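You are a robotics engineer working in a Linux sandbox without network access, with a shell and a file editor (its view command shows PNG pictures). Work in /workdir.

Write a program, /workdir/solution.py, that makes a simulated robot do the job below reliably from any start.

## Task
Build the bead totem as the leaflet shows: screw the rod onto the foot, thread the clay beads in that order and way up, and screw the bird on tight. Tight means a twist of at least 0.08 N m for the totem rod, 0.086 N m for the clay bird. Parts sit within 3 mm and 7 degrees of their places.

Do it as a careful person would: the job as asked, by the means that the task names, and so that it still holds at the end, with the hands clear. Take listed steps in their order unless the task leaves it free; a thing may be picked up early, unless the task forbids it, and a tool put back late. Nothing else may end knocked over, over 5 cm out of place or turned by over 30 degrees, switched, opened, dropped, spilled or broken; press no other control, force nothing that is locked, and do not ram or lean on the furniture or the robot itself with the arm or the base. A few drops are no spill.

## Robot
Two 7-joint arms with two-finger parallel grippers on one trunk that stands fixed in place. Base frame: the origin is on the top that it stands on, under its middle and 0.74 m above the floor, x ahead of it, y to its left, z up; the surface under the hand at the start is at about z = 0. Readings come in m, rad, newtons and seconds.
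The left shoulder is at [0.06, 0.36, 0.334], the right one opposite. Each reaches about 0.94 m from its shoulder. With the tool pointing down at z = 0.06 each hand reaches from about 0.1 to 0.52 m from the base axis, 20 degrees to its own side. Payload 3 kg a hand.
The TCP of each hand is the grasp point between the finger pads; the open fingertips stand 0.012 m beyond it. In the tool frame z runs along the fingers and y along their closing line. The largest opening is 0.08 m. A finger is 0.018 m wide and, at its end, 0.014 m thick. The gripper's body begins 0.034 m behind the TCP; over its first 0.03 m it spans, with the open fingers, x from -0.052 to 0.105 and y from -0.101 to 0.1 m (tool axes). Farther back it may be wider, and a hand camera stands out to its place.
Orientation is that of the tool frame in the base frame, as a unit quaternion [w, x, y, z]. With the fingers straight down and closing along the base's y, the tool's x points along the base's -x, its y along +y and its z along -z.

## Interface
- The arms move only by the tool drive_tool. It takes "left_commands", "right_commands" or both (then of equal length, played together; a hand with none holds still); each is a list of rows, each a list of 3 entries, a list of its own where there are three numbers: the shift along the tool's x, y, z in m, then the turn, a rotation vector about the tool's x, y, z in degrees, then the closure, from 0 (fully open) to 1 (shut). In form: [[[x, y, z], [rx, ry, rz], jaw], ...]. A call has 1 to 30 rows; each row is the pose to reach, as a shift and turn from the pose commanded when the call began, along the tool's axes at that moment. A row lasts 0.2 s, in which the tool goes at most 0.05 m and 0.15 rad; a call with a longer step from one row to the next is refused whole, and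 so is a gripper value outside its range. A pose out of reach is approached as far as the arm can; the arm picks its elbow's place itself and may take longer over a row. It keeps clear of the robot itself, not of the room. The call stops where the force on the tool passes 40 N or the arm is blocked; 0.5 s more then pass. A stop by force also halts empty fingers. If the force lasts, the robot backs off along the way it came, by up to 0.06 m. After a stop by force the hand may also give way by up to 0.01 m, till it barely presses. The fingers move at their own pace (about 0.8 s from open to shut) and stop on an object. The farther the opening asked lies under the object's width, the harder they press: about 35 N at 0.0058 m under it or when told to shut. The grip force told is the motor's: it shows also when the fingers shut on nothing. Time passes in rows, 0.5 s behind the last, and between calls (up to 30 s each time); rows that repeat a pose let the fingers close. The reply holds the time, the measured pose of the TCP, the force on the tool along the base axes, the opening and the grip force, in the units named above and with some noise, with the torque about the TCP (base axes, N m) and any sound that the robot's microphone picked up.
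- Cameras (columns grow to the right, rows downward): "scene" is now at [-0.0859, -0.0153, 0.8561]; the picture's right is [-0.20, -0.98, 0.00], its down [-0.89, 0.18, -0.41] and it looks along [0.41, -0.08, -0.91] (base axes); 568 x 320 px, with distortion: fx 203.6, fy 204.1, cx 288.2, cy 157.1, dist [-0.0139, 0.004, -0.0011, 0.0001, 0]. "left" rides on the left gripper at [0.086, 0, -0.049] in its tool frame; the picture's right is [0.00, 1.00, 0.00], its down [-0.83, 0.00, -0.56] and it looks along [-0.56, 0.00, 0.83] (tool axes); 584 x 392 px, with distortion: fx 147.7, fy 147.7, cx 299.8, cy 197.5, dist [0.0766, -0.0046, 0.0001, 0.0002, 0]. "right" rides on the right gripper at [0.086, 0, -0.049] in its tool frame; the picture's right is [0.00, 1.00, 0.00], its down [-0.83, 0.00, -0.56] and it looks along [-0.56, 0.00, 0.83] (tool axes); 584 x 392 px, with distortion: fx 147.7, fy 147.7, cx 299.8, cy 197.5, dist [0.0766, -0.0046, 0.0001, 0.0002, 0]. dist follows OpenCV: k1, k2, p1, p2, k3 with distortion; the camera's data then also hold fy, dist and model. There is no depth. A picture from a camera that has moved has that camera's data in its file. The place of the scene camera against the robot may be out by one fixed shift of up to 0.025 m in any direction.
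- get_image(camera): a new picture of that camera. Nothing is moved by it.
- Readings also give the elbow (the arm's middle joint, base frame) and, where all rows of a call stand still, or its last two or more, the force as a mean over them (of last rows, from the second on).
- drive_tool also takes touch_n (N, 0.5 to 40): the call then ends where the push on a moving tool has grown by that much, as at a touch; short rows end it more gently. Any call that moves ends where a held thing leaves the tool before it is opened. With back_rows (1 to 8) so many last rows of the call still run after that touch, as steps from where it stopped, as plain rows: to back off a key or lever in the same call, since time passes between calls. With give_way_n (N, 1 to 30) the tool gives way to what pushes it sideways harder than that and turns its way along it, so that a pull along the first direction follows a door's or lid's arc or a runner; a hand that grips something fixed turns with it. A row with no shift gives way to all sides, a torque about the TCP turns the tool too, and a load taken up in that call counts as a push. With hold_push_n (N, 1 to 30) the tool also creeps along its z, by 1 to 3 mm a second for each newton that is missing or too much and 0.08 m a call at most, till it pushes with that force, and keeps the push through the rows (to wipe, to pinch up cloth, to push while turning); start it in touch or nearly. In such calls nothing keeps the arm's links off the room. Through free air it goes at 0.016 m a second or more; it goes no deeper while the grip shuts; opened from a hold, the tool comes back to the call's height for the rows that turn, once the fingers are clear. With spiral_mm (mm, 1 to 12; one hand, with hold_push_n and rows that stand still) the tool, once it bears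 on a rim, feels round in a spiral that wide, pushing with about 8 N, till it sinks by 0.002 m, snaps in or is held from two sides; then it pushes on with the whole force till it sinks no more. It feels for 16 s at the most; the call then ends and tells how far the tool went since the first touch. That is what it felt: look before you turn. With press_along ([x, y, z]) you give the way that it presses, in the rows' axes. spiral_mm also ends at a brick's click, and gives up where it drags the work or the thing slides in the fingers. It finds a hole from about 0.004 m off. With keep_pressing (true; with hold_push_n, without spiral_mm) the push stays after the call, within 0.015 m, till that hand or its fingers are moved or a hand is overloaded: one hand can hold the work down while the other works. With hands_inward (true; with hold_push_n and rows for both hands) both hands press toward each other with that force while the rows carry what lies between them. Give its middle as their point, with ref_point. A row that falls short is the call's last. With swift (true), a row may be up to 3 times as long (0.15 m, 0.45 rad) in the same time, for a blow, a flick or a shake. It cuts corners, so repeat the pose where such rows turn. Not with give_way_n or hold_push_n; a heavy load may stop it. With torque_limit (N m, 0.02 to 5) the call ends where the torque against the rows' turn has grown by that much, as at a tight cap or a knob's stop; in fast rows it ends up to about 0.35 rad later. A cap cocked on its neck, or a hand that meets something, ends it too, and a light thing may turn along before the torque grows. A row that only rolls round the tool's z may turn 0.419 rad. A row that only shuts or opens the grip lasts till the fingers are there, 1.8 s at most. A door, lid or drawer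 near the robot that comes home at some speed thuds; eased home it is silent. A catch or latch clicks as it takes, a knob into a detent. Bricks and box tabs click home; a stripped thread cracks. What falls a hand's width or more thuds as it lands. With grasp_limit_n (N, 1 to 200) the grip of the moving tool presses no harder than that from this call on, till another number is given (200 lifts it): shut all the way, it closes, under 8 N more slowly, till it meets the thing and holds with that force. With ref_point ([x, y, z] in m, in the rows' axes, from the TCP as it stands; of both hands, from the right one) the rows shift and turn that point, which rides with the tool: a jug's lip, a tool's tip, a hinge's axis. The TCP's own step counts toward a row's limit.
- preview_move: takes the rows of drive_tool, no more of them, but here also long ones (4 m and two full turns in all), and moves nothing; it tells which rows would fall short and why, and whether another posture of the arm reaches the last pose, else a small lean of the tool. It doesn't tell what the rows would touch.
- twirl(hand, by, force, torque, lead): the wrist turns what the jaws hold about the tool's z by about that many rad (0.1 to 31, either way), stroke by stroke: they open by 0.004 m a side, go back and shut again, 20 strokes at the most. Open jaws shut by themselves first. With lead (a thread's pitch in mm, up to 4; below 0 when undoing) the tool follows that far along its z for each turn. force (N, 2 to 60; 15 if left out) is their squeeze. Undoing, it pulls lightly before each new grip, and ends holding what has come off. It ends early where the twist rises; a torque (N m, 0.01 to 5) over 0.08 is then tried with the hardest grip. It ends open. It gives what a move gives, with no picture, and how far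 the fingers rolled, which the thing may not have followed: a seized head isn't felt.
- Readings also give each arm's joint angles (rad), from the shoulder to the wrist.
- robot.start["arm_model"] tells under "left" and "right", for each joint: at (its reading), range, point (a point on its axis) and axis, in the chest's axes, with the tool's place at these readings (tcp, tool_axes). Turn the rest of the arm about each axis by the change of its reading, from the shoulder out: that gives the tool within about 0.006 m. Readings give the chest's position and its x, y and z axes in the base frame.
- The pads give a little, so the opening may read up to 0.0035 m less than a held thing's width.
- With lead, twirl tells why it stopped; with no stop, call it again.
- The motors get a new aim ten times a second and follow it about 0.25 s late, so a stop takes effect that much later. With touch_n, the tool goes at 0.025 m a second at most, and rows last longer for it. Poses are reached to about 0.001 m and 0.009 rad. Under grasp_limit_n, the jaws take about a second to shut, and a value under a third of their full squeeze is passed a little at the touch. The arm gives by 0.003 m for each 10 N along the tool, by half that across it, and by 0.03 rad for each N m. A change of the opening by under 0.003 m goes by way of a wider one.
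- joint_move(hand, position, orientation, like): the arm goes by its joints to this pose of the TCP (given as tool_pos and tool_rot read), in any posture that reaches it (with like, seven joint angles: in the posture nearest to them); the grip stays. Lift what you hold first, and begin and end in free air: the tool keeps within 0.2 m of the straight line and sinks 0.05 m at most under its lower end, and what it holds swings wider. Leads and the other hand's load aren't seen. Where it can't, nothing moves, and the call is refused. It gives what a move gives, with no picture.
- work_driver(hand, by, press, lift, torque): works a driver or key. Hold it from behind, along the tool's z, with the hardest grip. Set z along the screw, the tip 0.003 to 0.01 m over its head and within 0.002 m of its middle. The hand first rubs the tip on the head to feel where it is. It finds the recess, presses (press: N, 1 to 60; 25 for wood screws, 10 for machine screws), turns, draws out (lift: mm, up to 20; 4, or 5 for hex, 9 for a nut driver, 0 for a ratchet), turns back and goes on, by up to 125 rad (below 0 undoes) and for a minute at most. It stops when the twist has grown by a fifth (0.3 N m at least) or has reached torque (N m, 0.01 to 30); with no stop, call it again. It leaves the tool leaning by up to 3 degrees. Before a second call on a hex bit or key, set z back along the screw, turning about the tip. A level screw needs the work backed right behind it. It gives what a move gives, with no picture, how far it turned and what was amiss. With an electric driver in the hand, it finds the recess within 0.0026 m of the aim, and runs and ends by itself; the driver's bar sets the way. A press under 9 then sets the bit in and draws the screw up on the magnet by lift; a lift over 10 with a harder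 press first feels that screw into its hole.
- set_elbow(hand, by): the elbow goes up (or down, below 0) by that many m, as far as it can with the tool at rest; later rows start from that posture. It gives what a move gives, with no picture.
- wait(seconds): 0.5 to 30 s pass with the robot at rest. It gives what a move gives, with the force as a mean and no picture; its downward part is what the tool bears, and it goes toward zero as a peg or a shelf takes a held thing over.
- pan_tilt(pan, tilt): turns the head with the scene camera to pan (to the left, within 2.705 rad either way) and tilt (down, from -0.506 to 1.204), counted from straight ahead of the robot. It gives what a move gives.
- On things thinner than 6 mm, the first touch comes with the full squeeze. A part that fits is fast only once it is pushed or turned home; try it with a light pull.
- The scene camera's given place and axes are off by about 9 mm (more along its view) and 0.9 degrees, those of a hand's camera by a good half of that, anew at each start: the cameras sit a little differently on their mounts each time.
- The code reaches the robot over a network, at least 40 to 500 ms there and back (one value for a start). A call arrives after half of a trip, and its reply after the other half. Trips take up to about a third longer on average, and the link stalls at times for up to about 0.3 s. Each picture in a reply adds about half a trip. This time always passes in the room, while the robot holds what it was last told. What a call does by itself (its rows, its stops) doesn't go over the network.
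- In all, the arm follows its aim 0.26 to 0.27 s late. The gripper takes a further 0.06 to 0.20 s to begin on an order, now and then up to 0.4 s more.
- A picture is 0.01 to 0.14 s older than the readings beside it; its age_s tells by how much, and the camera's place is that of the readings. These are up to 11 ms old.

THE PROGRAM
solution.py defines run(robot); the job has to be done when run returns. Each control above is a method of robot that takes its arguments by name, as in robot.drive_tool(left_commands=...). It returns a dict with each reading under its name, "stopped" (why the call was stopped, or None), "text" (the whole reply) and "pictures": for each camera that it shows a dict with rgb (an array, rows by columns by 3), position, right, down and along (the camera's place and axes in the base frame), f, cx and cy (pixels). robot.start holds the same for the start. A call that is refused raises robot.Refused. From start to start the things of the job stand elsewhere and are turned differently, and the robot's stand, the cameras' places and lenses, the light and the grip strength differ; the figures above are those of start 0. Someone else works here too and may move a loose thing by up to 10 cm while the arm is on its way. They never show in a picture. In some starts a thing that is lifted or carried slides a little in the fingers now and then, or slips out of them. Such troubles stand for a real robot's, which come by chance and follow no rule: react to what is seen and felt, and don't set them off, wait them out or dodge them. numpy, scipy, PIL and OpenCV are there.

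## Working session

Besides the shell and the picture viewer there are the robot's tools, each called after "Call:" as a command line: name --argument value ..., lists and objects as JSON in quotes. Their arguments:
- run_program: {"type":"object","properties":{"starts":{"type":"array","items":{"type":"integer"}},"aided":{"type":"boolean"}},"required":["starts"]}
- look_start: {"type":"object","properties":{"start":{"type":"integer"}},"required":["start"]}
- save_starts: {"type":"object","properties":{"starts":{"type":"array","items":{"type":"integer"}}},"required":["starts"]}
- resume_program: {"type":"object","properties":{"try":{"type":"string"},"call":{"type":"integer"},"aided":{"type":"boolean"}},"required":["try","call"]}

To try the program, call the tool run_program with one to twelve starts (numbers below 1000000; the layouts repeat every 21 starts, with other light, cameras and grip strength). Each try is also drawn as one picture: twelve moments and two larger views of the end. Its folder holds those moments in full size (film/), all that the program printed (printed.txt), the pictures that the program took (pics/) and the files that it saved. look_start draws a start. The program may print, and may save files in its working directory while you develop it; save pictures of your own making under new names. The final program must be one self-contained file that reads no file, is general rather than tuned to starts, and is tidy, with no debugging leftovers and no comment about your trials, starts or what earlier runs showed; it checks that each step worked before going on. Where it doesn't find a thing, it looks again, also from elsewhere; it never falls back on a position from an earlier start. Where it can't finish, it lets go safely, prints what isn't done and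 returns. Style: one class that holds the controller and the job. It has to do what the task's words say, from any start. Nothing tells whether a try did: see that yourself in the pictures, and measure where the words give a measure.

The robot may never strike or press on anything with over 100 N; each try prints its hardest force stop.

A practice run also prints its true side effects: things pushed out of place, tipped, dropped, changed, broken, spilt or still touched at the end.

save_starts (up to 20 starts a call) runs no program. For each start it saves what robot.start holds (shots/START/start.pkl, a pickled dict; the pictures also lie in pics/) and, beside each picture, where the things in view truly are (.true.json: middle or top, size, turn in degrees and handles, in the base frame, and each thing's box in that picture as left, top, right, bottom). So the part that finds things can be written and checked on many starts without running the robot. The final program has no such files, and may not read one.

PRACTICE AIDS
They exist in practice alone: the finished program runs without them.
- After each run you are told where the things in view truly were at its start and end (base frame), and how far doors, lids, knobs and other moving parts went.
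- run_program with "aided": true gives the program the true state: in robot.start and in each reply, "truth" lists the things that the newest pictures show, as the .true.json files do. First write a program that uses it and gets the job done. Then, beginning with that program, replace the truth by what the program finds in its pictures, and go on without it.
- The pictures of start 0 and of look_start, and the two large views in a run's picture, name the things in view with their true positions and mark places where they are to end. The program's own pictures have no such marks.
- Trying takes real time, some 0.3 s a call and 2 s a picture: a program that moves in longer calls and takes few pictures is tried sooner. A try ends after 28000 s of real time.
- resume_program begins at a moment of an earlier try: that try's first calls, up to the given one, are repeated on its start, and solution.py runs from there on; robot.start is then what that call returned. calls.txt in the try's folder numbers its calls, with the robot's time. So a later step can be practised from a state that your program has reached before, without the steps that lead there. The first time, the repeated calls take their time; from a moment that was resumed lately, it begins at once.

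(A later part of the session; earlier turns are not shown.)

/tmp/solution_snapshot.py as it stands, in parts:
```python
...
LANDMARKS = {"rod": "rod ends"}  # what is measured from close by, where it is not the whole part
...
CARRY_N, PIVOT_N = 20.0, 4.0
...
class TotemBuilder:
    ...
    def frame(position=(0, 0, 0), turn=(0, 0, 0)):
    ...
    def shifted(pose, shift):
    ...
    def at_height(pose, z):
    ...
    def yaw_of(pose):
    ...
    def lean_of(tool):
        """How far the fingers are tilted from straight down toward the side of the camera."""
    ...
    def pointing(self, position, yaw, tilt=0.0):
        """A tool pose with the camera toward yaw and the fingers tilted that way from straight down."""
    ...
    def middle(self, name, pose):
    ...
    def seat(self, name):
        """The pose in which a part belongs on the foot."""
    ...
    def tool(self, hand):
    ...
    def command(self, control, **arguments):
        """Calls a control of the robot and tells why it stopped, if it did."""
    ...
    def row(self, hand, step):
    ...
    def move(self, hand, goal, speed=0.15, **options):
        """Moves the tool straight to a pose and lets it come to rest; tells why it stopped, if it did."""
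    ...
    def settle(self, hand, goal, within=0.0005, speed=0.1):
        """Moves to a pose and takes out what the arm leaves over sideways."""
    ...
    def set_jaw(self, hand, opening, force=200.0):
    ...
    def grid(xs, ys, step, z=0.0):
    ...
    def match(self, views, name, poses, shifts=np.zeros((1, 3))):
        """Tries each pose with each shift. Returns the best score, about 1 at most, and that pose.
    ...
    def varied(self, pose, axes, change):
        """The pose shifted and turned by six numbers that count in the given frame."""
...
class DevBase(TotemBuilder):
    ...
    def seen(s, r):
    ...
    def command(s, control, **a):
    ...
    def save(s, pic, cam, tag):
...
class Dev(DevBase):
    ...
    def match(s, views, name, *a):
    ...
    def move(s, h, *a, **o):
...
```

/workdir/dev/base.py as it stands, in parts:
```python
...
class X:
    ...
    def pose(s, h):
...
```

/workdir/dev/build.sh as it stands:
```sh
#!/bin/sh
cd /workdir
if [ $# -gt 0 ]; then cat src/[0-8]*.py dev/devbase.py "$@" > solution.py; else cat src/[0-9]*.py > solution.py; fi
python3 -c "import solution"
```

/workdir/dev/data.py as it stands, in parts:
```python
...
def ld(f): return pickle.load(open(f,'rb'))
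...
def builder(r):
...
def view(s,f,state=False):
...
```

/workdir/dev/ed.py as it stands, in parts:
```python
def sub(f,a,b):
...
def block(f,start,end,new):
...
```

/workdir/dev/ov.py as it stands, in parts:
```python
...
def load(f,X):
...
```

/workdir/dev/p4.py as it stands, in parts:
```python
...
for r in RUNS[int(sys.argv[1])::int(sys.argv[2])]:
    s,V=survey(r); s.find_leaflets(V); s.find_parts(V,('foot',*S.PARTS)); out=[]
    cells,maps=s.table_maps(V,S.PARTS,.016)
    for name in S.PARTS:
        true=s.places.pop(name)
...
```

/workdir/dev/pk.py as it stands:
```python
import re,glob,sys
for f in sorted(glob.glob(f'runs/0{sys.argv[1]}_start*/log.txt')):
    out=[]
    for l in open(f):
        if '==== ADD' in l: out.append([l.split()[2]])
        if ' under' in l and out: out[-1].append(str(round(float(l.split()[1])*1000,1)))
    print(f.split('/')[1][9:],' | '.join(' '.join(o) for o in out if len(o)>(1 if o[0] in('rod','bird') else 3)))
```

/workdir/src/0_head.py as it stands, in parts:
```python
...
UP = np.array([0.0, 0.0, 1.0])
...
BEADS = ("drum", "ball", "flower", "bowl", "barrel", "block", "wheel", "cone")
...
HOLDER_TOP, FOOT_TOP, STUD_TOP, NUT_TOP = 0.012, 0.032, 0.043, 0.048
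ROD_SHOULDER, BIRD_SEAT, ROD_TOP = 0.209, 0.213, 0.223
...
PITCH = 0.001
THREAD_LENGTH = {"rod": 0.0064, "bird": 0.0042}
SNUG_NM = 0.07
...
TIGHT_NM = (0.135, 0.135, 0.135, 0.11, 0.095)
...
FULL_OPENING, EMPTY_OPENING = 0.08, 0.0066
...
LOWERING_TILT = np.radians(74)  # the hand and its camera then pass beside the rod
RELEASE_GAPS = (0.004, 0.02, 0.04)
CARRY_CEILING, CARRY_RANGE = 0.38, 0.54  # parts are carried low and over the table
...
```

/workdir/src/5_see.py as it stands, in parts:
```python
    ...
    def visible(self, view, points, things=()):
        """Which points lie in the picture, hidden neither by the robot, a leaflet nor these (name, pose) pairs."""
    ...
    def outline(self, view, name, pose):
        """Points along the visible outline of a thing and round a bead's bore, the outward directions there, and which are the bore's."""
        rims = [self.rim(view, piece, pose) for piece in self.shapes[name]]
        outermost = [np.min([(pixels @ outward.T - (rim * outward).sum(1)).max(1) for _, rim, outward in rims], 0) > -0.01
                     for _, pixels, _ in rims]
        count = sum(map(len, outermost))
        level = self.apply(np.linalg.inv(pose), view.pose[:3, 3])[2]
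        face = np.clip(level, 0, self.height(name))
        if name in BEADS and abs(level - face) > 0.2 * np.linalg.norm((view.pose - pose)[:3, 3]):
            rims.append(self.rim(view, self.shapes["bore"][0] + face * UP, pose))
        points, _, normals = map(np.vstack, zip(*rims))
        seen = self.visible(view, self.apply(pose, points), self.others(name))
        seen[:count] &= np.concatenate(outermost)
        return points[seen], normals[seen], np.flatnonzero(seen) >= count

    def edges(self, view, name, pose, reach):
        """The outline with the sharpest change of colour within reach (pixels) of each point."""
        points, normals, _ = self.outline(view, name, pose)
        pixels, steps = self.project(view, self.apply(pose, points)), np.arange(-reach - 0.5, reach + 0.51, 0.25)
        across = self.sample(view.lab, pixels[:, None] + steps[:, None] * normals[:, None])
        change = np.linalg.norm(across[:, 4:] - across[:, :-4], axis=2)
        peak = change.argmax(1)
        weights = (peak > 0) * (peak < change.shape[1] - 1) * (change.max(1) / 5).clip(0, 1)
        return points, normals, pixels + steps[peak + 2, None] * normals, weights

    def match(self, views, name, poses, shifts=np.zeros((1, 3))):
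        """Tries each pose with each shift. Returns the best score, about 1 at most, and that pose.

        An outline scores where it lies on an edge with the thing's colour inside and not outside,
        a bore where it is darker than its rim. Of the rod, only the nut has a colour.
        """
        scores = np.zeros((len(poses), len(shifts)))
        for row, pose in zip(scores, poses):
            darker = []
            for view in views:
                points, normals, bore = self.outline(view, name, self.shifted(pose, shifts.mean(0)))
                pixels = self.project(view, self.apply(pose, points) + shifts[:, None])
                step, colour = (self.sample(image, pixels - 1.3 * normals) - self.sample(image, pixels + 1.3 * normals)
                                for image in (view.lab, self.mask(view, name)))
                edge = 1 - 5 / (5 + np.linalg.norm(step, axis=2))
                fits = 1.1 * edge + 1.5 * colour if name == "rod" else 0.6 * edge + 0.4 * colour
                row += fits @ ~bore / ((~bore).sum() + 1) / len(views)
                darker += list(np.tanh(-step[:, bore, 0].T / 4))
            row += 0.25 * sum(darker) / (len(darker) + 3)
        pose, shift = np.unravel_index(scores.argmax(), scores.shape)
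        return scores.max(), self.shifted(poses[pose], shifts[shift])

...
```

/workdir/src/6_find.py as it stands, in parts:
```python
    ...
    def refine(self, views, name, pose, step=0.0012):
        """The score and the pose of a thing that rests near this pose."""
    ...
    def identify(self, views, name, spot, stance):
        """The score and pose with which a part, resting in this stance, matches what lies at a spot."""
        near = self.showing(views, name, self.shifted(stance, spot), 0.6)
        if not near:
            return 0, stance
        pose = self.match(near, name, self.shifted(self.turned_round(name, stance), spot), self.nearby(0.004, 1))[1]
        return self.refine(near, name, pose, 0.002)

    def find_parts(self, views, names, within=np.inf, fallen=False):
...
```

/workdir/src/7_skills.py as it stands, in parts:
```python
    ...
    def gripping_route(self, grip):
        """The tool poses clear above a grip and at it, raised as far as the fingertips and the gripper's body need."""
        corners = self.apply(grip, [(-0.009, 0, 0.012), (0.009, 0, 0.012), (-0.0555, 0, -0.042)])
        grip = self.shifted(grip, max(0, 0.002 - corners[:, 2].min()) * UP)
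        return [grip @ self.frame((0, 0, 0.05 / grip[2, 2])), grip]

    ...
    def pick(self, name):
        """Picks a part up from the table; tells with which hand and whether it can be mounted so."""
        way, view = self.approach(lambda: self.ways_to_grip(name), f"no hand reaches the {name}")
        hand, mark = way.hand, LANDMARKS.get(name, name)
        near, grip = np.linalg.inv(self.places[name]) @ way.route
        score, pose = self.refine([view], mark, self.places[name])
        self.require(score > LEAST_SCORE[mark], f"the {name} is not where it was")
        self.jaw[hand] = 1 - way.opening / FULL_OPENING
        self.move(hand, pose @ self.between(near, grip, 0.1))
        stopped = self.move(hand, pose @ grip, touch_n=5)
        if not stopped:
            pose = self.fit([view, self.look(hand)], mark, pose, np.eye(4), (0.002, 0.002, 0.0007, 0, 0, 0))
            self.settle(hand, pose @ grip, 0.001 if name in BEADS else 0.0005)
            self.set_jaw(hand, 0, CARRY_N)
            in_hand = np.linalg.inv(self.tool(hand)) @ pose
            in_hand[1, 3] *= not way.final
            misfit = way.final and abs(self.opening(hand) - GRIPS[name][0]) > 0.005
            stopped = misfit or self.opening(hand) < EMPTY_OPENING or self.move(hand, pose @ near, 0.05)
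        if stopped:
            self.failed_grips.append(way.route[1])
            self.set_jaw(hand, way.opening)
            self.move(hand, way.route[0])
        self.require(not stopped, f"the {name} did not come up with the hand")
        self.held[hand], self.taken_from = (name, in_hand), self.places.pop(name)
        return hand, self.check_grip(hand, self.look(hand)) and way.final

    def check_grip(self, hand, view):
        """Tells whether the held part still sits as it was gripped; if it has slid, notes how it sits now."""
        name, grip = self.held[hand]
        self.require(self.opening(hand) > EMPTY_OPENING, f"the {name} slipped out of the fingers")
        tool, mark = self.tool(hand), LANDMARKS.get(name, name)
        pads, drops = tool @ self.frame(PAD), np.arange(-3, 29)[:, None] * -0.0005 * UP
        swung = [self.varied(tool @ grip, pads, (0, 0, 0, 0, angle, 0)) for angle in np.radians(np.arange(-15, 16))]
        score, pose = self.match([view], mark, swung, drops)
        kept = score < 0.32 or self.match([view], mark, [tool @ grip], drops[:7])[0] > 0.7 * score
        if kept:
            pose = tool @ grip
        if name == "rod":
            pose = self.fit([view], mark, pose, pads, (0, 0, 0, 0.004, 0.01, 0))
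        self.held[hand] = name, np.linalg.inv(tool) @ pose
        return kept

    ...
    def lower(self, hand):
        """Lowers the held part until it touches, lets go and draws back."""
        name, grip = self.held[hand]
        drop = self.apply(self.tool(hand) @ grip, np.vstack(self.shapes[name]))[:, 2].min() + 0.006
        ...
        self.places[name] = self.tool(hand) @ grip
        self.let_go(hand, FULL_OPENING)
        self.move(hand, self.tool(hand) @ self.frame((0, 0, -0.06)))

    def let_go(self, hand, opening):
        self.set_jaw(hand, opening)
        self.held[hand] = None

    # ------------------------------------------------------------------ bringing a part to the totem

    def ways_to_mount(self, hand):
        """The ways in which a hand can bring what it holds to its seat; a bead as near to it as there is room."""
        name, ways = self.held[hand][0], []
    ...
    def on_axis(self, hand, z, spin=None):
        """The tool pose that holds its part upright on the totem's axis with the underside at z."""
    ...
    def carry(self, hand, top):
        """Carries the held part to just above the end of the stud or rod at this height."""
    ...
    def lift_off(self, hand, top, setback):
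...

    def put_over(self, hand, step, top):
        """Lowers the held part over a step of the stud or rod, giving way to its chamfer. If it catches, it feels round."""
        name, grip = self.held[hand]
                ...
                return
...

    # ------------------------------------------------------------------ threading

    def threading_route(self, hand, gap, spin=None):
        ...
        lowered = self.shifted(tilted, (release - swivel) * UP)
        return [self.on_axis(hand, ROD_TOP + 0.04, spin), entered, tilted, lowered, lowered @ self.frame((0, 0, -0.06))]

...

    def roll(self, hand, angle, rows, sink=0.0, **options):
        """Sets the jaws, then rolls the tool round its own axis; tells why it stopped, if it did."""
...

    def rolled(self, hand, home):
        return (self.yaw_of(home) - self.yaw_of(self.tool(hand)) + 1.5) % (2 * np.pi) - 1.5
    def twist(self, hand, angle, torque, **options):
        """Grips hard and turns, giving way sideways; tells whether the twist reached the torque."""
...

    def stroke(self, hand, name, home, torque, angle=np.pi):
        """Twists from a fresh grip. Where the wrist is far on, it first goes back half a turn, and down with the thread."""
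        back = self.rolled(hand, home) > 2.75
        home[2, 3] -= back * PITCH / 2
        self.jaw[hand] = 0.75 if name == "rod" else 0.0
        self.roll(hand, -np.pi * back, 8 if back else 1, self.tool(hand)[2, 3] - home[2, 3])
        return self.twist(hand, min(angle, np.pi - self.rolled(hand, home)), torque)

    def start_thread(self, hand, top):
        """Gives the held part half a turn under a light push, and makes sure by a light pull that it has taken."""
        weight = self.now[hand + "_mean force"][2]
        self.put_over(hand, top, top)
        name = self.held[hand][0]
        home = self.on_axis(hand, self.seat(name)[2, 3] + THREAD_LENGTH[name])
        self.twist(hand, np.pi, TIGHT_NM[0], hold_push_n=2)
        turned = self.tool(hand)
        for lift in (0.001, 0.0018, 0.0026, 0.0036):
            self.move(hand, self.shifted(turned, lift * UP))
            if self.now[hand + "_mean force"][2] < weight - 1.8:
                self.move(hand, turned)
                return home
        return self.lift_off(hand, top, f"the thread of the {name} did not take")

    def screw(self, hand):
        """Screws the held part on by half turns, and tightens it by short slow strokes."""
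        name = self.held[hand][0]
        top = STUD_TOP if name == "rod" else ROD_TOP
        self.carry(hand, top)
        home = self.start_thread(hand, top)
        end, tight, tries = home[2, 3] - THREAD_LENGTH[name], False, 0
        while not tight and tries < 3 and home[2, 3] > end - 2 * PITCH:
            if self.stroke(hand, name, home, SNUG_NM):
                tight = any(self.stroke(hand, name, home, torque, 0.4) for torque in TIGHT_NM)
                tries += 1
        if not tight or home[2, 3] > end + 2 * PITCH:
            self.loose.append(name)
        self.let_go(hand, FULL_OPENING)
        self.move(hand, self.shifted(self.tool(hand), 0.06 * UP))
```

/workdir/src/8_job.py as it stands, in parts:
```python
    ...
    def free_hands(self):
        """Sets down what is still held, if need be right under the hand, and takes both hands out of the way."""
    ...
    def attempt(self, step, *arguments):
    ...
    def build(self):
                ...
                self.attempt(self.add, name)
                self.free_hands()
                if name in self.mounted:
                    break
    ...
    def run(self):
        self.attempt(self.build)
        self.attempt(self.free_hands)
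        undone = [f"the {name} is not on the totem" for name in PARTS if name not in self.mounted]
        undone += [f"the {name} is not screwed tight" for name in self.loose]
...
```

```bash
cd /workdir && export OMP_NUM_THREADS=1; cat > dev/p5.py <<'E'
"""in-hand: true slide vs 2-D search"""
import sys; sys.path.insert(0,'/workdir/dev')
from data import *
R=[]
for r in sorted(glob.glob('/workdir/runs/019_*')+glob.glob('/workdir/runs/022_*'))[int(sys.argv[1])::2]:
    s=builder(r)
    for f in sorted(glob.glob(r+'/p*.pkl')):
        if not any(t in f for t in ('pick.','carry','setdown')): continue
        d=ld(f); h=d['cam']; H=d['state']['held'][h]
        if not H: continue
        v=view(s,f,True); name,grip=H; T=s.tool(h); t=s.truth[name]; mark=S.LANDMARKS.get(name,name)
        off=(np.array(t['centre'])-s.middle(name,T@grip))@T[:3,:3]
        sh=s.grid((-8,8.1),(-4,12.1),.5).reshape(-1,3)[:,[0,2,1]]*.001
        best=[s.match([v],mark,[s.varied(T@grip,T@s.frame(S.PAD),(0,0,0,0,a,0))],sh@T[:3,:3].T) for a in (0,)]
        sc,p=best[0]; found=(p-T@grip)[:3,3]@T[:3,:3]
        near=sh[np.linalg.norm(sh,axis=1)<.0016]; s0=s.match([v],mark,[T@grip],near@T[:3,:3].T)[0]
        R.append((f[14:],name,off*1000,found*1000,sc,s0,np.degrees(s.lean_of(np.linalg.inv(grip)))))
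pickle.dump(R,open(f'/tmp/p5_{sys.argv[1]}.pkl','wb'))
E
python3 dev/p5.py 0 & python3 dev/p5.py 1; wait; cat > /tmp/c.py <<'E'
import pickle,numpy as np
np.set_printoptions(precision=1,suppress=True,linewidth=200)
R=pickle.load(open('/tmp/p5_0.pkl','rb'))+pickle.load(open('/tmp/p5_1.pkl','rb'))
for n in ['rod','drum','ball','flower','bowl','barrel','block','wheel','cone','bird']:
    A=[r for r in R if r[1]==n]; G=[r for r in A if np.linalg.norm(r[2][[0,2]])<2.6]
    F=np.array([r[3][[0,2]] for r in G]); O=np.array([r[2] for r in G]); q=np.sort([r[5]/r[4] for r in G])
    print(n,len(G),'true',O.mean(0),O.std(0),'found',F.mean(0),F.std(0),abs(F).max(0),'ratio',(100*q[:4]).round(),'score',round(min(r[5] for r in G),2),round(np.median([r[5] for r in G]),2))
    for r in A:
        if np.linalg.norm(r[2][[0,2]])>=2.6 and 'setdown' not in r[0]: print('     ',r[0][1:3],r[0][9:].split('_')[0],r[2][[0,2]],r[3][[0,2]],round(r[4],2),round(r[5]/r[4],2),round(r[6]))
E
python3 /tmp/c.py
```

```text
rod 73 true [-0.2 -0.1 -0.2] [0.6 0.4 0.5] found [1.5 0.2] [1.7 2.9] [ 5.5 12. ] ratio [89. 90. 90. 91.] score 0.32 0.46
drum 79 true [-0.2  0.   0.1] [0.6 0.3 0.6] found [-1.7  1.3] [1.4 0.8] [5.  3.5] ratio [71. 85. 87. 89.] score 0.58 0.75
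      19 25/p132 [0.7 4.4] [-3.  8.] 0.74 0.49 0
ball 76 true [ 0.2  0.  -0.5] [0.7 0.3 0.7] found [-1.3  1. ] [1.8 0.9] [5.5 3.5] ratio [89. 89. 90. 95.] score 0.44 0.73
flower 85 true [ 0.7 -0.  -0.8] [0.8 0.3 0.7] found [-1.9  1.5] [1.3 0.9] [4.5 5. ] ratio [43. 83. 90. 91.] score 0.35 0.86
      22 25/p238 [-0.1  3. ] [-2.   5.5] 0.96 0.55 0
      19 22/p215 [4.  5.9] [-3. 11.] 0.87 0.44 -15
      19 9/p225 [-1.4 -2.2] [-3.5  2.5] 0.87 0.92 0
      19 9/p316 [-0.9 -2.5] [-3.   0.5] 0.81 0.98 0
bowl 71 true [ 0.   0.  -0.1] [0.7 0.3 0.6] found [-1.9  1.3] [1.8 0.9] [5.5 3.5] ratio [85. 92. 92. 92.] score 0.6 0.76
      22 21/p246 [-2.7  3.5] [-2.   2.5] 0.95 0.89 42
barrel 71 true [ 0.4  0.1 -0.1] [0.6 0.3 0.5] found [-2.8  1.6] [2.9 1.6] [8.  5.5] ratio [81. 83. 84. 85.] score 0.47 0.72
      22 50/p289 [0.9 3.6] [0.5 5. ] 0.53 0.38 0
block 64 true [ 0.1  0.  -0.7] [0.8 0.3 0.6] found [-3.1  2. ] [1.5 1.1] [8. 7.] ratio [73. 74. 78. 83.] score 0.55 0.8
      19 21/p416 [124.7 254. ] [-8.   2.5] 0.31 0.62 0
      22 54/p356 [3.9 1.1] [-8.  9.] 0.5 0.82 35
      19 9/p455 [-1.7 -2.2] [-4.5  2. ] 0.85 0.9 0
wheel 66 true [ 0.1  0.  -0.1] [0.6 0.3 0.6] found [-4.1  2.7] [1.5 1.3] [8.  9.5] ratio [86. 87. 87. 88.] score 0.46 0.78
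      19 25/p589 [-140.   263.3] [-8. -4.] 0.2 0.87 0
      22 36/p499 [2.4 3.4] [-6. 10.] 0.65 0.54 -25
      22 49/p400 [0.2 5.7] [-5.5  9. ] 0.79 0.47 0
cone 60 true [ 0.5 -0.1 -0.5] [0.6 0.3 0.6] found [-0.5  0.5] [0.9 0.7] [3.  3.5] ratio [78. 78. 81. 81.] score 0.65 0.87
bird 62 true [ 0.6  0.  -0.8] [1.  0.3 0.5] found [-0.5  0.4] [1.7 1.5] [8.  8.5] ratio [84. 85. 86. 89.] score 0.43 0.6
      19 25/p709 [-0.6  6.1] [2. 5.] 0.48 0.67 0
      19 25/p748 [ 2.3 -1.2] [-3.5  4.5] 0.56 0.96 0
      19 6/p591 [11.4 12.5] [-8.  4.] 0.24 0.97 48
      22 10/p438 [6.8 9.2] [1. 2.] 0.25 0.93 55
      22 48/p492 [4.8 3.9] [-3. 12.] 0.35 0.67 45
      22 50/p501 [-4.3 -1.9] [-6.  -1.5] 0.54 0.64 0
      22 50/p504 [-3.4 -1.8] [-6. -1.] 0.55 0.65 0
      19 22/p498 [ 2.8 -0.7] [ 3. -3.] 0.5 1.0 0
      19 22/p505 [ 3.5 -0.9] [ 0.5 -0.5] 0.46 0.99 0
      19 9/p592 [ 4.7 -0.1] [1.5 4. ] 0.44 0.83 20
      22 36/p658 [-4.4 -1.4] [-7.  2.] 0.57 0.78 0
      22 36/p662 [-4.7 -2.1] [-6.5  0.5] 0.56 0.75 0
      22 36/p665 [-3.9 -1.4] [-8.   3.5] 0.52 0.81 0
```

```bash
cd /workdir && python3 dev/lg.py 22_36 119-145 | sed -E 's/ \| T (rod|foot)[^|]*//g; s/ o [.0-9]+ [.0-9]+//' | cut -c1-130 | grep -v "look [lr]\|under\|check_grip" 
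```

```text
#120 thread/put_over/settle r .272 -.099 .2393 F .24 -.08 -.93 | T drum .272 -.1 .236 118.0 0
#121 thread/put_over/settle r .2727 -.0975 .2407 F -.09 .05 -.63 | T drum .273 -.098 .237 118.0 0
#122 thread/put_over/settle r .2725 -.0981 .2389 F .01 .51 -.87 | T drum .273 -.099 .235 118.0 0
#123 thread/put_over r .2727 -.0983 .2277 F -.19 .09 -.68 | T drum .273 -.099 .224 118.0 0
#124 thread/put_over/settle r .2724 -.0982 .2254 F -.03 .19 -.77 | T drum .273 -.099 .222 118.0 0
#125 thread/put_over r .2721 -.0974 .2229 F -.1 .4 .9 5 TOUCH | T drum .273 -.098 .22 118.0 0
#126 thread/put_over/settle r .2723 -.0976 .2258 F -.13 -.13 -.53 | T drum .273 -.099 .222 118.0 0
#127 thread/put_over r .2718 -.0973 .2221 F -2.0 -.1 -1.4 5 TOUCH | T drum .272 -.098 .219 118.0 0
#128 thread/put_over/settle r .2727 -.0985 .226 F -1.79 1.99 -1.28 | T drum .273 -.099 .223 118.0 0
#129 thread/put_over/settle r .2729 -.0992 .2261 F -1.9 2.57 -.22 | T drum .273 -.1 .223 118.0 0
#130 thread/put_over r .2723 -.0986 .2239 F -2.1 1.5 -1.1 5 TOUCH | T drum .273 -.1 .22 118.0 0
#131 thread/put_over/settle r .2733 -.0982 .2249 F -2.25 1.41 -1.62 | T drum .274 -.099 .221 118.0 0
#132 thread/put_over/settle r .2738 -.0971 .2253 F -3.06 -.17 -.84 | T drum .274 -.098 .222 118.0 0
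#133 thread/put_over r .2734 -.0964 .2236 F -2.9 .0 .4 3 TOUCH | T drum .274 -.098 .22 118.0 1
#134 thread/put_over/settle r .2713 -.0985 .2256 F -.15 .2 -.88 | T drum .272 -.1 .222 118.0 0
#135 thread/put_over r .2714 -.0979 .2224 F .7 .6 -1.0 5 TOUCH | T drum .272 -.099 .219 118.0 0
#136 thread/put_over/settle r .2737 -.099 .2248 F -2.18 1.57 -1.27 | T drum .274 -.1 .221 118.0 0| T foot .272 -.098 .022 -102.0 0
#137 thread/put_over/settle r .274 -.0994 .2252 F -2.51 1.61 -1.87 | T drum .274 -.1 .222 118.0 0
#138 thread/put_over r .2734 -.0981 .2239 F -3.9 2.3 .0 4 TOUCH | T drum .274 -.099 .221 118.0 0
#139 thread/put_over/settle r .2728 -.0977 .2256 F -.09 -.17 -.83 | T drum .273 -.099 .222 118.0 0
#140 thread/put_over/settle r .2723 -.0966 .2251 F .12 -.38 -.77 | T drum .273 -.098 .222 118.0 0
#141 thread/put_over r .2724 -.0964 .2229 F -.5 -.5 1.7 4 TOUCH | T drum .273 -.097 .22 118.0 0
#142 thread/put_over/settle r .2719 -.0995 .2255 F -.02 2.68 -1.32 | T drum .272 -.101 .222 118.0 0
#143 thread/put_over/settle r .2715 -.0999 .2259 F .19 2.99 -1.23 | T drum .272 -.101 .223 118.0 0
#144 thread/put_over r .2716 -.0984 .223 F -.8 .0 .6 5 TOUCH | T drum .272 -.1 .22 118.0 0
#145 thread/put_over/lift_off r .2727 -.0991 .2761 F -.24 .23 -.46 | T drum .273 -.1 .273 118.0 0
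SETBACK the hole of the drum was not found
```

```bash
cd /workdir && cat > dev/e12.py <<'E'
def run(robot):
    s = DevBase(robot); h = 'right'; s.jaw[h] = .35; T = s.tool(h); s.require = lambda *a: None
    def trial():
        z = s.tool(h)[2, 3]; s.set_jaw(h, 0, CARRY_N); n = s.now
        print(round(z * 1000, 1), 'STOP' if n['stopped'] else '', n.get(h + '_mean force', n[h + '_force']), n[h + '_opening'], n[h + '_finger_force'], n['text'][:300] if n['stopped'] and z == T[2, 3] else '', end=' | ')
        s.set_jaw(h, .052)
    trial()
    for z in np.arange(.0125, .021, .0005):
        s.move(h, s.at_height(T, .025)); s.move(h, s.at_height(T, z), .03); trial()
E
dev/build.sh dev/e12.py
```

```text
(no output)
```

Call:
resume_program --try "022_start21" --call 359 --aided true

```text
start 21: the program ran to its end; ended at 719 s after 70 calls; force stops 0; side effects: none; picture: runs/023_start21/film.png
truly, at the start (base frame, m): clay drum bead middle [0.269, -0.339, 0.01], turned 97.0 degrees; clay ball bead middle [0.191, 0.116, 0.015], turned 81.0 degrees; clay flower bead middle [0.148, -0.237, 0.008], turned 179.0 degrees; clay bowl bead middle [0.112, -0.041, 0.011], turned 98.0 degrees; clay barrel bead middle [0.408, -0.116, 0.009], turned -161.0 degrees; clay block bead middle [0.507, -0.358, 0.01], turned -150.0 degrees; clay wheel bead middle [0.435, -0.201, 0.008], turned 75.0 degrees; clay cone bead middle [0.325, -0.546, 0.012], turned -18.0 degrees; totem rod middle [0.32, -0.44, 0.107], turned 180.0 degrees; clay bird middle [0.399, 0.064, 0.023], turned 11.0 degrees; leaflet middle [0.592, -0.079, 0.133], turned -89.0 degrees; totem foot middle [0.28, -0.15, 0.022], turned -90.0 degrees
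truly, at the end (base frame, m): clay drum bead middle [0.28, -0.15, 0.058], turned -170.0 degrees; clay flower bead middle [0.28, -0.15, 0.106], turned -45.0 degrees; clay bowl bead middle [0.28, -0.15, 0.125], turned -126.0 degrees; clay barrel bead middle [0.279, -0.15, 0.144], turned 11.0 degrees; clay block bead middle [0.506, -0.357, 0.01], turned -149.0 degrees; clay wheel bead middle [0.435, -0.201, 0.008], turned 75.0 degrees; totem rod middle [0.28, -0.15, 0.128], turned -117.0 degrees; clay bird middle [0.399, 0.064, 0.023], turned 11.0 degrees; leaflet middle [0.592, -0.079, 0.133], turned -89.0 degrees; totem foot middle [0.28, -0.15, 0.022], turned -90.0 degrees
12.6  [-0.1, -0.11, 0.16] 0.0317 19.1  | 12.6  [-0.02, 0.16, 0.14] 0.032 18.5  | 12.8  [-0.26, 0.08, 0.37] 0.0318 18.6  | 13.9  [0.08, 0.03, 0.13] 0.0318 17.8  | 14.6  [0.0, -0.12, 0.04] 0.0316 18.6  | 14.4  [-0.06, 0.08, 0.2] 0.0318 19.3  | 14.4  [0.16, -0.22, 0.09] 0.0318 18.6  | 14.7  [0.06, 0.12, 0.22] 0.0317 18.3  | 15.9  [-0.12, -0.11, -0.04] 0.0314 19.2  | 15.9  [-0.01, 0.04, 0.03] 0.032 18.6  | 18.3  [-0.08, -0.16, -0.09] 0.0317 18.2  | 18.4  [0.01, -0.02, 0.18] 0.032 18.2  | 18.6  [0.18, -0.09, 0.17] 0.0315 18.4  | 18.4  [-0.07, 0.23, 0.03] 0.0317 18.4  | 18.9  [0.06, -0.14, 0.2] 0.0319 18.2  | 20.3  [0.24, -0.01, 0.1] 0.0317 17.9  | 20.0  [0.0, -0.07, 0.1] 0.0316 18.9  | 20.6  [-0.05, 0.16, 0.15] 0.0318 17.8  |
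```

```bash
cd /workdir && cat > dev/e13.py <<'E'
def run(robot):
    s = DevBase(robot); h = 'right'; s.jaw[h] = .35; rng = np.random.default_rng(0); out = []
    s.move(h, s.at_height(s.tool(h), .1)); T = s.tool(h); c = np.zeros(3)
    for k in range(90):
        big = k % 6 == 0
        d = rng.normal(0, .001, 3) - .2 * c * (1, 1, 0) + (0, 0, .04 * (1 if k % 12 == 0 else -1)) * np.array(big) if k % 6 != 3 else np.zeros(3)
        n = 3 if k < 45 else 8
        s.command('drive_tool', **{h + '_commands': [[(d / 2 @ T[:3, :3]).tolist(), [0, 0, 0], .35]] * big + [[(d @ T[:3, :3]).tolist(), [0, 0, 0], .35]] * n}); c = c + d
        out.append((k, *d, *c, *(s.tool(h) - T)[:3, 3]))
    np.save('moves.npy', out)
E
dev/build.sh dev/e13.py
```

```text
(no output)
```

Call:
resume_program --try "022_start21" --call 359

```text
start 21: the program ran to its end; ended at 774 s after 91 calls; force stops 0; side effects: none; picture: runs/024_start21/film.png
truly, at the start (base frame, m): clay drum bead middle [0.269, -0.339, 0.01], turned 97.0 degrees; clay ball bead middle [0.191, 0.116, 0.015], turned 81.0 degrees; clay flower bead middle [0.148, -0.237, 0.008], turned 179.0 degrees; clay bowl bead middle [0.112, -0.041, 0.011], turned 98.0 degrees; clay barrel bead middle [0.408, -0.116, 0.009], turned -161.0 degrees; clay block bead middle [0.507, -0.358, 0.01], turned -150.0 degrees; clay wheel bead middle [0.435, -0.201, 0.008], turned 75.0 degrees; clay cone bead middle [0.325, -0.546, 0.012], turned -18.0 degrees; totem rod middle [0.32, -0.44, 0.107], turned 180.0 degrees; clay bird middle [0.399, 0.064, 0.023], turned 11.0 degrees; leaflet middle [0.592, -0.079, 0.133], turned -89.0 degrees; totem foot middle [0.28, -0.15, 0.022], turned -90.0 degrees
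truly, at the end (base frame, m): clay drum bead middle [0.28, -0.15, 0.058], turned -170.0 degrees; clay flower bead middle [0.28, -0.15, 0.106], turned -45.0 degrees; clay bowl bead middle [0.28, -0.15, 0.125], turned -126.0 degrees; clay barrel bead middle [0.279, -0.15, 0.144], turned 11.0 degrees; clay block bead middle [0.507, -0.358, 0.01], turned -150.0 degrees; clay wheel bead middle [0.435, -0.201, 0.008], turned 75.0 degrees; clay cone bead middle [0.325, -0.546, 0.012], turned -18.0 degrees; totem rod middle [0.28, -0.15, 0.128], turned -117.0 degrees; clay bird middle [0.399, 0.064, 0.023], turned 11.0 degrees; leaflet middle [0.592, -0.079, 0.133], turned -89.0 degrees; totem foot middle [0.28, -0.15, 0.022], turned -90.0 degrees
```

```bash
cd /workdir && python3 - <<'E'
import numpy as np
np.set_printoptions(precision=1,suppress=True,linewidth=200)
A=np.load('runs/024_start21/moves.npy'); d,c,m=A[:,1:4]*1e3,A[:,4:7]*1e3,A[:,7:]*1e3; e=m-c
for k in list(range(0,14))+list(range(48,56)): print(k,d[k],e[k])
np.set_printoptions(precision=2)
for a,b in ((1,45),(45,90)):
    print('sd e',e[a:b].std(0),'sd diff',np.diff(e,axis=0)[a-1:b-1].std(0),'zero moves',np.diff(e,axis=0)[[k-1 for k in range(a,b) if k%6==3]].std(0))
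E
```

```text
0 [ 0.1 -0.1 40.6] [-1.3 -0.8  0.3]
1 [ 0.1 -0.5  0.4] [-1.3 -0.3 -0.2]
2 [ 1.3  1.1 -0.7] [-0.6 -0.6  0.8]
3 [0. 0. 0.] [-0.6 -0.6  0.9]
4 [-1.6 -0.7  0. ] [-0.2 -0.5 -0.1]
5 [-2.3 -0.2 -1.2] [-0.4  0.5  1. ]
6 [ -0.3  -0.5 -40.3] [-1.   0.8 -0.3]
7 [ 0.9  1.2 -0.1] [-0.9  0.8 -0.5]
8 [ 1.7 -0.7  0.4] [-1.5  0.2 -0.5]
9 [0. 0. 0.] [-1.5  0.3 -0.5]
10 [ 0.9  0.2 -0.7] [-1.   0.4  0. ]
11 [-1.1 -0.4  0.2] [-0.3 -0.1  0.1]
12 [-1.  -0.1 39.8] [-0.3  0.3 -1.1]
13 [0.8 0.4 0.4] [-1.2  0.3 -0.4]
48 [ 1.   0.8 40.1] [-1.2  0.1 -0.6]
49 [-1.4 -0.3 -0.8] [-0.7  0.5  0.3]
50 [-1.1  0.1 -0.6] [-1.2 -0.5 -0.5]
51 [0. 0. 0.] [-1.2 -0.5 -0.5]
52 [-0.5 -1.2  0.3] [-1.  -0.3  0.1]
53 [ 1.   1.4 -0. ] [-0.4 -0.   0.3]
54 [  1.5   1.2 -38.8] [-0.3 -0.9 -0.7]
55 [-2.2  0.8  0.3] [ 0.3 -1.1 -0.1]
sd e [0.51 0.61 0.5 ] sd diff [0.47 0.43 0.56] zero moves [0.22 0.16 0.05]
sd e [0.37 0.53 0.51] sd diff [0.42 0.5  0.56] zero moves [0.03 0.03 0.  ]
```

```bash
cd /workdir
python3 - <<'E'
import sys; sys.path.insert(0,'dev')
from ed import *
sub('7_skills.py','''[(-0.009, 0, 0.012), (0.009, 0, 0.012), (-0.0555, 0, -0.042)])
        grip = self.shifted(grip, max(0, 0.002 - corners''','''[(-0.009, 0, 0.012), (0.009, 0, 0.012), (-0.0545, 0, -0.043)])
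        grip = self.shifted(grip, max(0, 0.0036 - corners''')
sub('7_skills.py','np.eye(4), (0.002, 0.002, 0.0007, 0, 0, 0))','np.eye(4), (0.002, 0.002, 0.0007, 0, 0, 0))\n            pose[2, 3] = max(pose[2, 3], self.places[name][2, 3])')
sub('7_skills.py','''            self.move(hand, way.route[0])
''','''            self.move(hand, way.route[0])
            self.set_jaw(hand, FULL_OPENING)
''')
sub('7_skills.py','''        self.move(hand, self.tool(hand) @ self.frame((0, 0, -0.06)))

    # ------------------------------------------------------------------ screwing''','''        self.draw_back(hand)
        self.set_jaw(hand, FULL_OPENING)

    # ------------------------------------------------------------------ screwing''')
sub('7_skills.py','''        self.move(hand, self.tool(hand) @ self.frame((0, 0, -0.06)))
''','''        self.draw_back(hand)
''')
sub('7_skills.py','''        self.held[hand] = None

    # ------------------------------------------------------------------ bringing''','''        self.held[hand] = None

    def draw_back(self, hand, **options):
        self.move(hand, self.tool(hand) @ self.frame((0, 0, -DRAW_BACK)), **options)

    # ------------------------------------------------------------------ bringing''')
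sub('7_skills.py','lowered @ self.frame((0, 0, -0.06))]','lowered @ self.frame((0, 0, -DRAW_BACK))]')
sub('0_head.py','RELEASE_GAPS = ','DRAW_BACK = 0.06\nRELEASE_GAPS = ')
sub('7_skills.py','np.arange(-3, 29)[:, None]','np.arange(-10, 29)[:, None]')
sub('7_skills.py','drops[:7])','drops[7:14])')
block('7_skills.py','    def put_over(','    # ------------------------------------------------------------------ threading','''    def wiggle_down(self, hand, depth):
        """Lowers the tool in small circles, until it bears on something."""
        tool, shares = self.tool(hand), np.linspace(0, 1, 30)
        circles = 0.0012 * np.minimum(1, 10 * np.minimum(shares, 1 - shares)) * np.exp(27j * shares)
        shifts = np.column_stack([circles.real, circles.imag, -depth * shares]) @ tool[:3, :3]
        self.command("drive_tool", **{hand + "_commands": [self.row(hand, self.frame(shift)) for shift in shifts]}, touch_n=9)

    def put_over(self, hand, step, top):
        """Lowers the held part over a step of the stud or rod, giving way to its chamfer. If it catches, it feels round."""
        name, grip = self.held[hand]
        for count in range(9):
            aside = np.sqrt(count) * np.array([np.cos(2.4 * count), np.sin(2.4 * count), 0])
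            self.settle(hand, self.shifted(self.on_axis(hand, step + 0.003), aside * (0.0012 if step == top else 0.0004)))
            if count and step < top:
                self.wiggle_down(hand, 0.008)
            self.move(hand, self.at_height(self.tool(hand), self.on_axis(hand, step - 0.008)[2, 3]), 0.01,
                      touch_n=8 if name in BEADS else 6, give_way_n=1)
            part = self.tool(hand) @ grip
            if part[2, 3] < step - 0.0037:
                self.places["foot"] = self.frame((*part[:2, 3], 0))
                return
        self.lift_off(hand, top, f"the hole of the {name} was not found")

''')
block('7_skills.py','    def roll(','    def rolled(','''    def roll(self, hand, angle, rows, **options):
        """Sets the jaws, then rolls the tool round its own axis; tells why it stopped, if it did."""
        turns = np.linspace(0, angle, rows + 1)[[0, *range(rows + 1), -1]]
        rolls = [[[0, 0, 0], [0, 0, turn], self.jaw[hand]] for turn in np.degrees(turns).tolist()]
        return self.command("drive_tool", **{hand + "_commands": rolls}, **options)

''')
block('7_skills.py','    def stroke(',None,'''    def stroke(self, hand, name, home, torque, angle=np.pi):
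        """Twists from a fresh grip on the axis. Where the wrist is far on, it first goes back half a turn."""
        self.set_jaw(hand, 0.02 if name == "rod" else FULL_OPENING)
        if self.rolled(hand, home) > 2.75:
            self.roll(hand, -np.pi, 8)
            home[2, 3] -= PITCH / 2
        self.move(hand, home @ self.frame(turn=self.rolled(hand, home) * UP))
        return self.twist(hand, min(angle, np.pi - self.rolled(hand, home)), torque)

    def start_thread(self, hand, top):
        """Gives the held part half a turn under a light push, and makes sure by a light pull that it has taken.

        Returns the tool pose from which the next stroke begins.
        """
        weight = self.now[hand + "_mean force"][2]
        self.put_over(hand, top, top)
        name = self.held[hand][0]
        home = self.on_axis(hand, self.seat(name)[2, 3] + THREAD_LENGTH[name])
        self.twist(hand, np.pi, TIGHT_NM[0], hold_push_n=2)
        turned = self.tool(hand)
        home = self.pointing((*(home + turned)[:2, 3] / 2, home[2, 3]), self.yaw_of(home))
        for lift in (0.001, 0.0018, 0.0026, 0.0036):
            self.move(hand, self.shifted(turned, lift * UP))
            if self.now[hand + "_mean force"][2] < weight - 1.8:
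                self.move(hand, turned)
                return home
        return self.lift_off(hand, top, f"the thread of the {name} did not take")

    def screw(self, hand):
        """Screws the held part on by half turns, and tightens it by short slow strokes."""
        name = self.held[hand][0]
        top = STUD_TOP if name == "rod" else ROD_TOP
        self.set_jaw(hand, 0)
        self.carry(hand, top)
        home = self.start_thread(hand, top)
        self.held[hand] = None
        end, tight, tries = home[2, 3] - THREAD_LENGTH[name], False, 0
        while not tight and tries < 3 and home[2, 3] > end - 2 * PITCH:
            if self.stroke(hand, name, home, SNUG_NM):
                tight = any(self.stroke(hand, name, home, torque, 0.4) for torque in TIGHT_NM)
                tries += 1
        if not tight or home[2, 3] > end + 2 * PITCH:
            self.loose.append(name)
        self.let_go(hand, FULL_OPENING)
        self.draw_back(hand)

''')
sub('8_job.py','''                self.let_go(hand, FULL_OPENING)
''','''                self.attempt(self.let_go, hand, FULL_OPENING)
                self.draw_back(hand, touch_n=5)
''')
sub('8_job.py','''                self.free_hands()
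''','''                self.attempt(self.free_hands)
''')
sub('7_skills.py','''        self.set_jaw(hand, opening)
        self.held[hand] = None
''','''        self.held[hand] = None
        self.set_jaw(hand, opening)
''')
sub('5_see.py','''        return points[seen], normals[seen], np.flatnonzero(seen) >= count
''','''        return points[seen], normals[seen], np.flatnonzero(seen) >= count, seen.mean()
''')
sub('5_see.py','''the outward directions there, and which are the bore's."""''','''the outward directions there,
        which of the points are the bore's, and the share of all points that is visible."""''')
sub('5_see.py','points, normals, _ = self.outline','points, normals, _, _ = self.outline')
sub('5_see.py','points, normals, bore = self.outline','points, normals, bore, share = self.outline')
sub('5_see.py','fits = 1.1 * edge + 1.5 * colour if','fits = (1.1 * edge + 1.5 * colour) * min(1, 1.15 * share) if')
sub('6_find.py','''        return self.refine(near, name, pose, 0.002)
''','''        score, pose = self.refine(near, name, pose, 0.002)
        taken = np.linalg.norm(self.clutter[:, :2] - spot[:2], axis=1) < self.clutter[:, 2]
        return score - 0.25 * (taken.any() and stance[2, 3] != HOLDER_TOP), pose
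''')
sub('6_find.py','''matches what lies at a spot."""''','''matches what lies at a spot.

        It scores less where something else has been seen before.
        """''')
E
dev/build.sh dev/log.py dev/f1.py; export OMP_NUM_THREADS=1; sed -i "s/s.find_parts(V,('foot',\*S.PARTS)); out=\[\]/s.find_parts(V,('foot',*S.PARTS)); s.find_clutter(V); out=['true rod %.2f'%s.identify(V,'rod',s.places['rod'][:3,3]*(1,1,0),s.frame(S.HOLDER_TOP*S.UP))[0]]/; s/for name in S.PARTS:/for name in ('rod','ball','barrel'):/" dev/p4.py; python3 dev/p4.py 0 2 > /tmp/o1 & python3 dev/p4.py 1 2 > /tmp/o2; wait; cat /tmp/o1 /tmp/o2
```

```text
4_start0 true rod 0.82 | barrel 0.66 [-0.22  0.43] t0
_start12 true rod 0.89
4_start6 true rod 0.89
_start21 true rod 0.87 | barrel 0.69 [-0.22  0.43] t0
_start10 true rod 0.89
4_start3 true rod 0.85
4_start7 true rod 0.88
_start22 true rod 0.80
_start25 true rod 0.82
_start27 true rod 0.84
_start30 true rod 0.86
_start36 true rod 0.79
_start41 true rod 0.88Traceback (most recent call last):
  File "/workdir/dev/p4.py", line 5, in <module>
    s,V=survey(r); s.find_leaflets(V); s.find_parts(V,('foot',*S.PARTS)); s.find_clutter(V); out=['true rod %.2f'%s.identify(V,'rod',s.places['rod'][:3,3]*(1,1,0),s.frame(S.HOLDER_TOP*S.UP))[0]]
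                                                                                                                                     ~~~~~~~~^^^^^^^
KeyError: 'rod'
```

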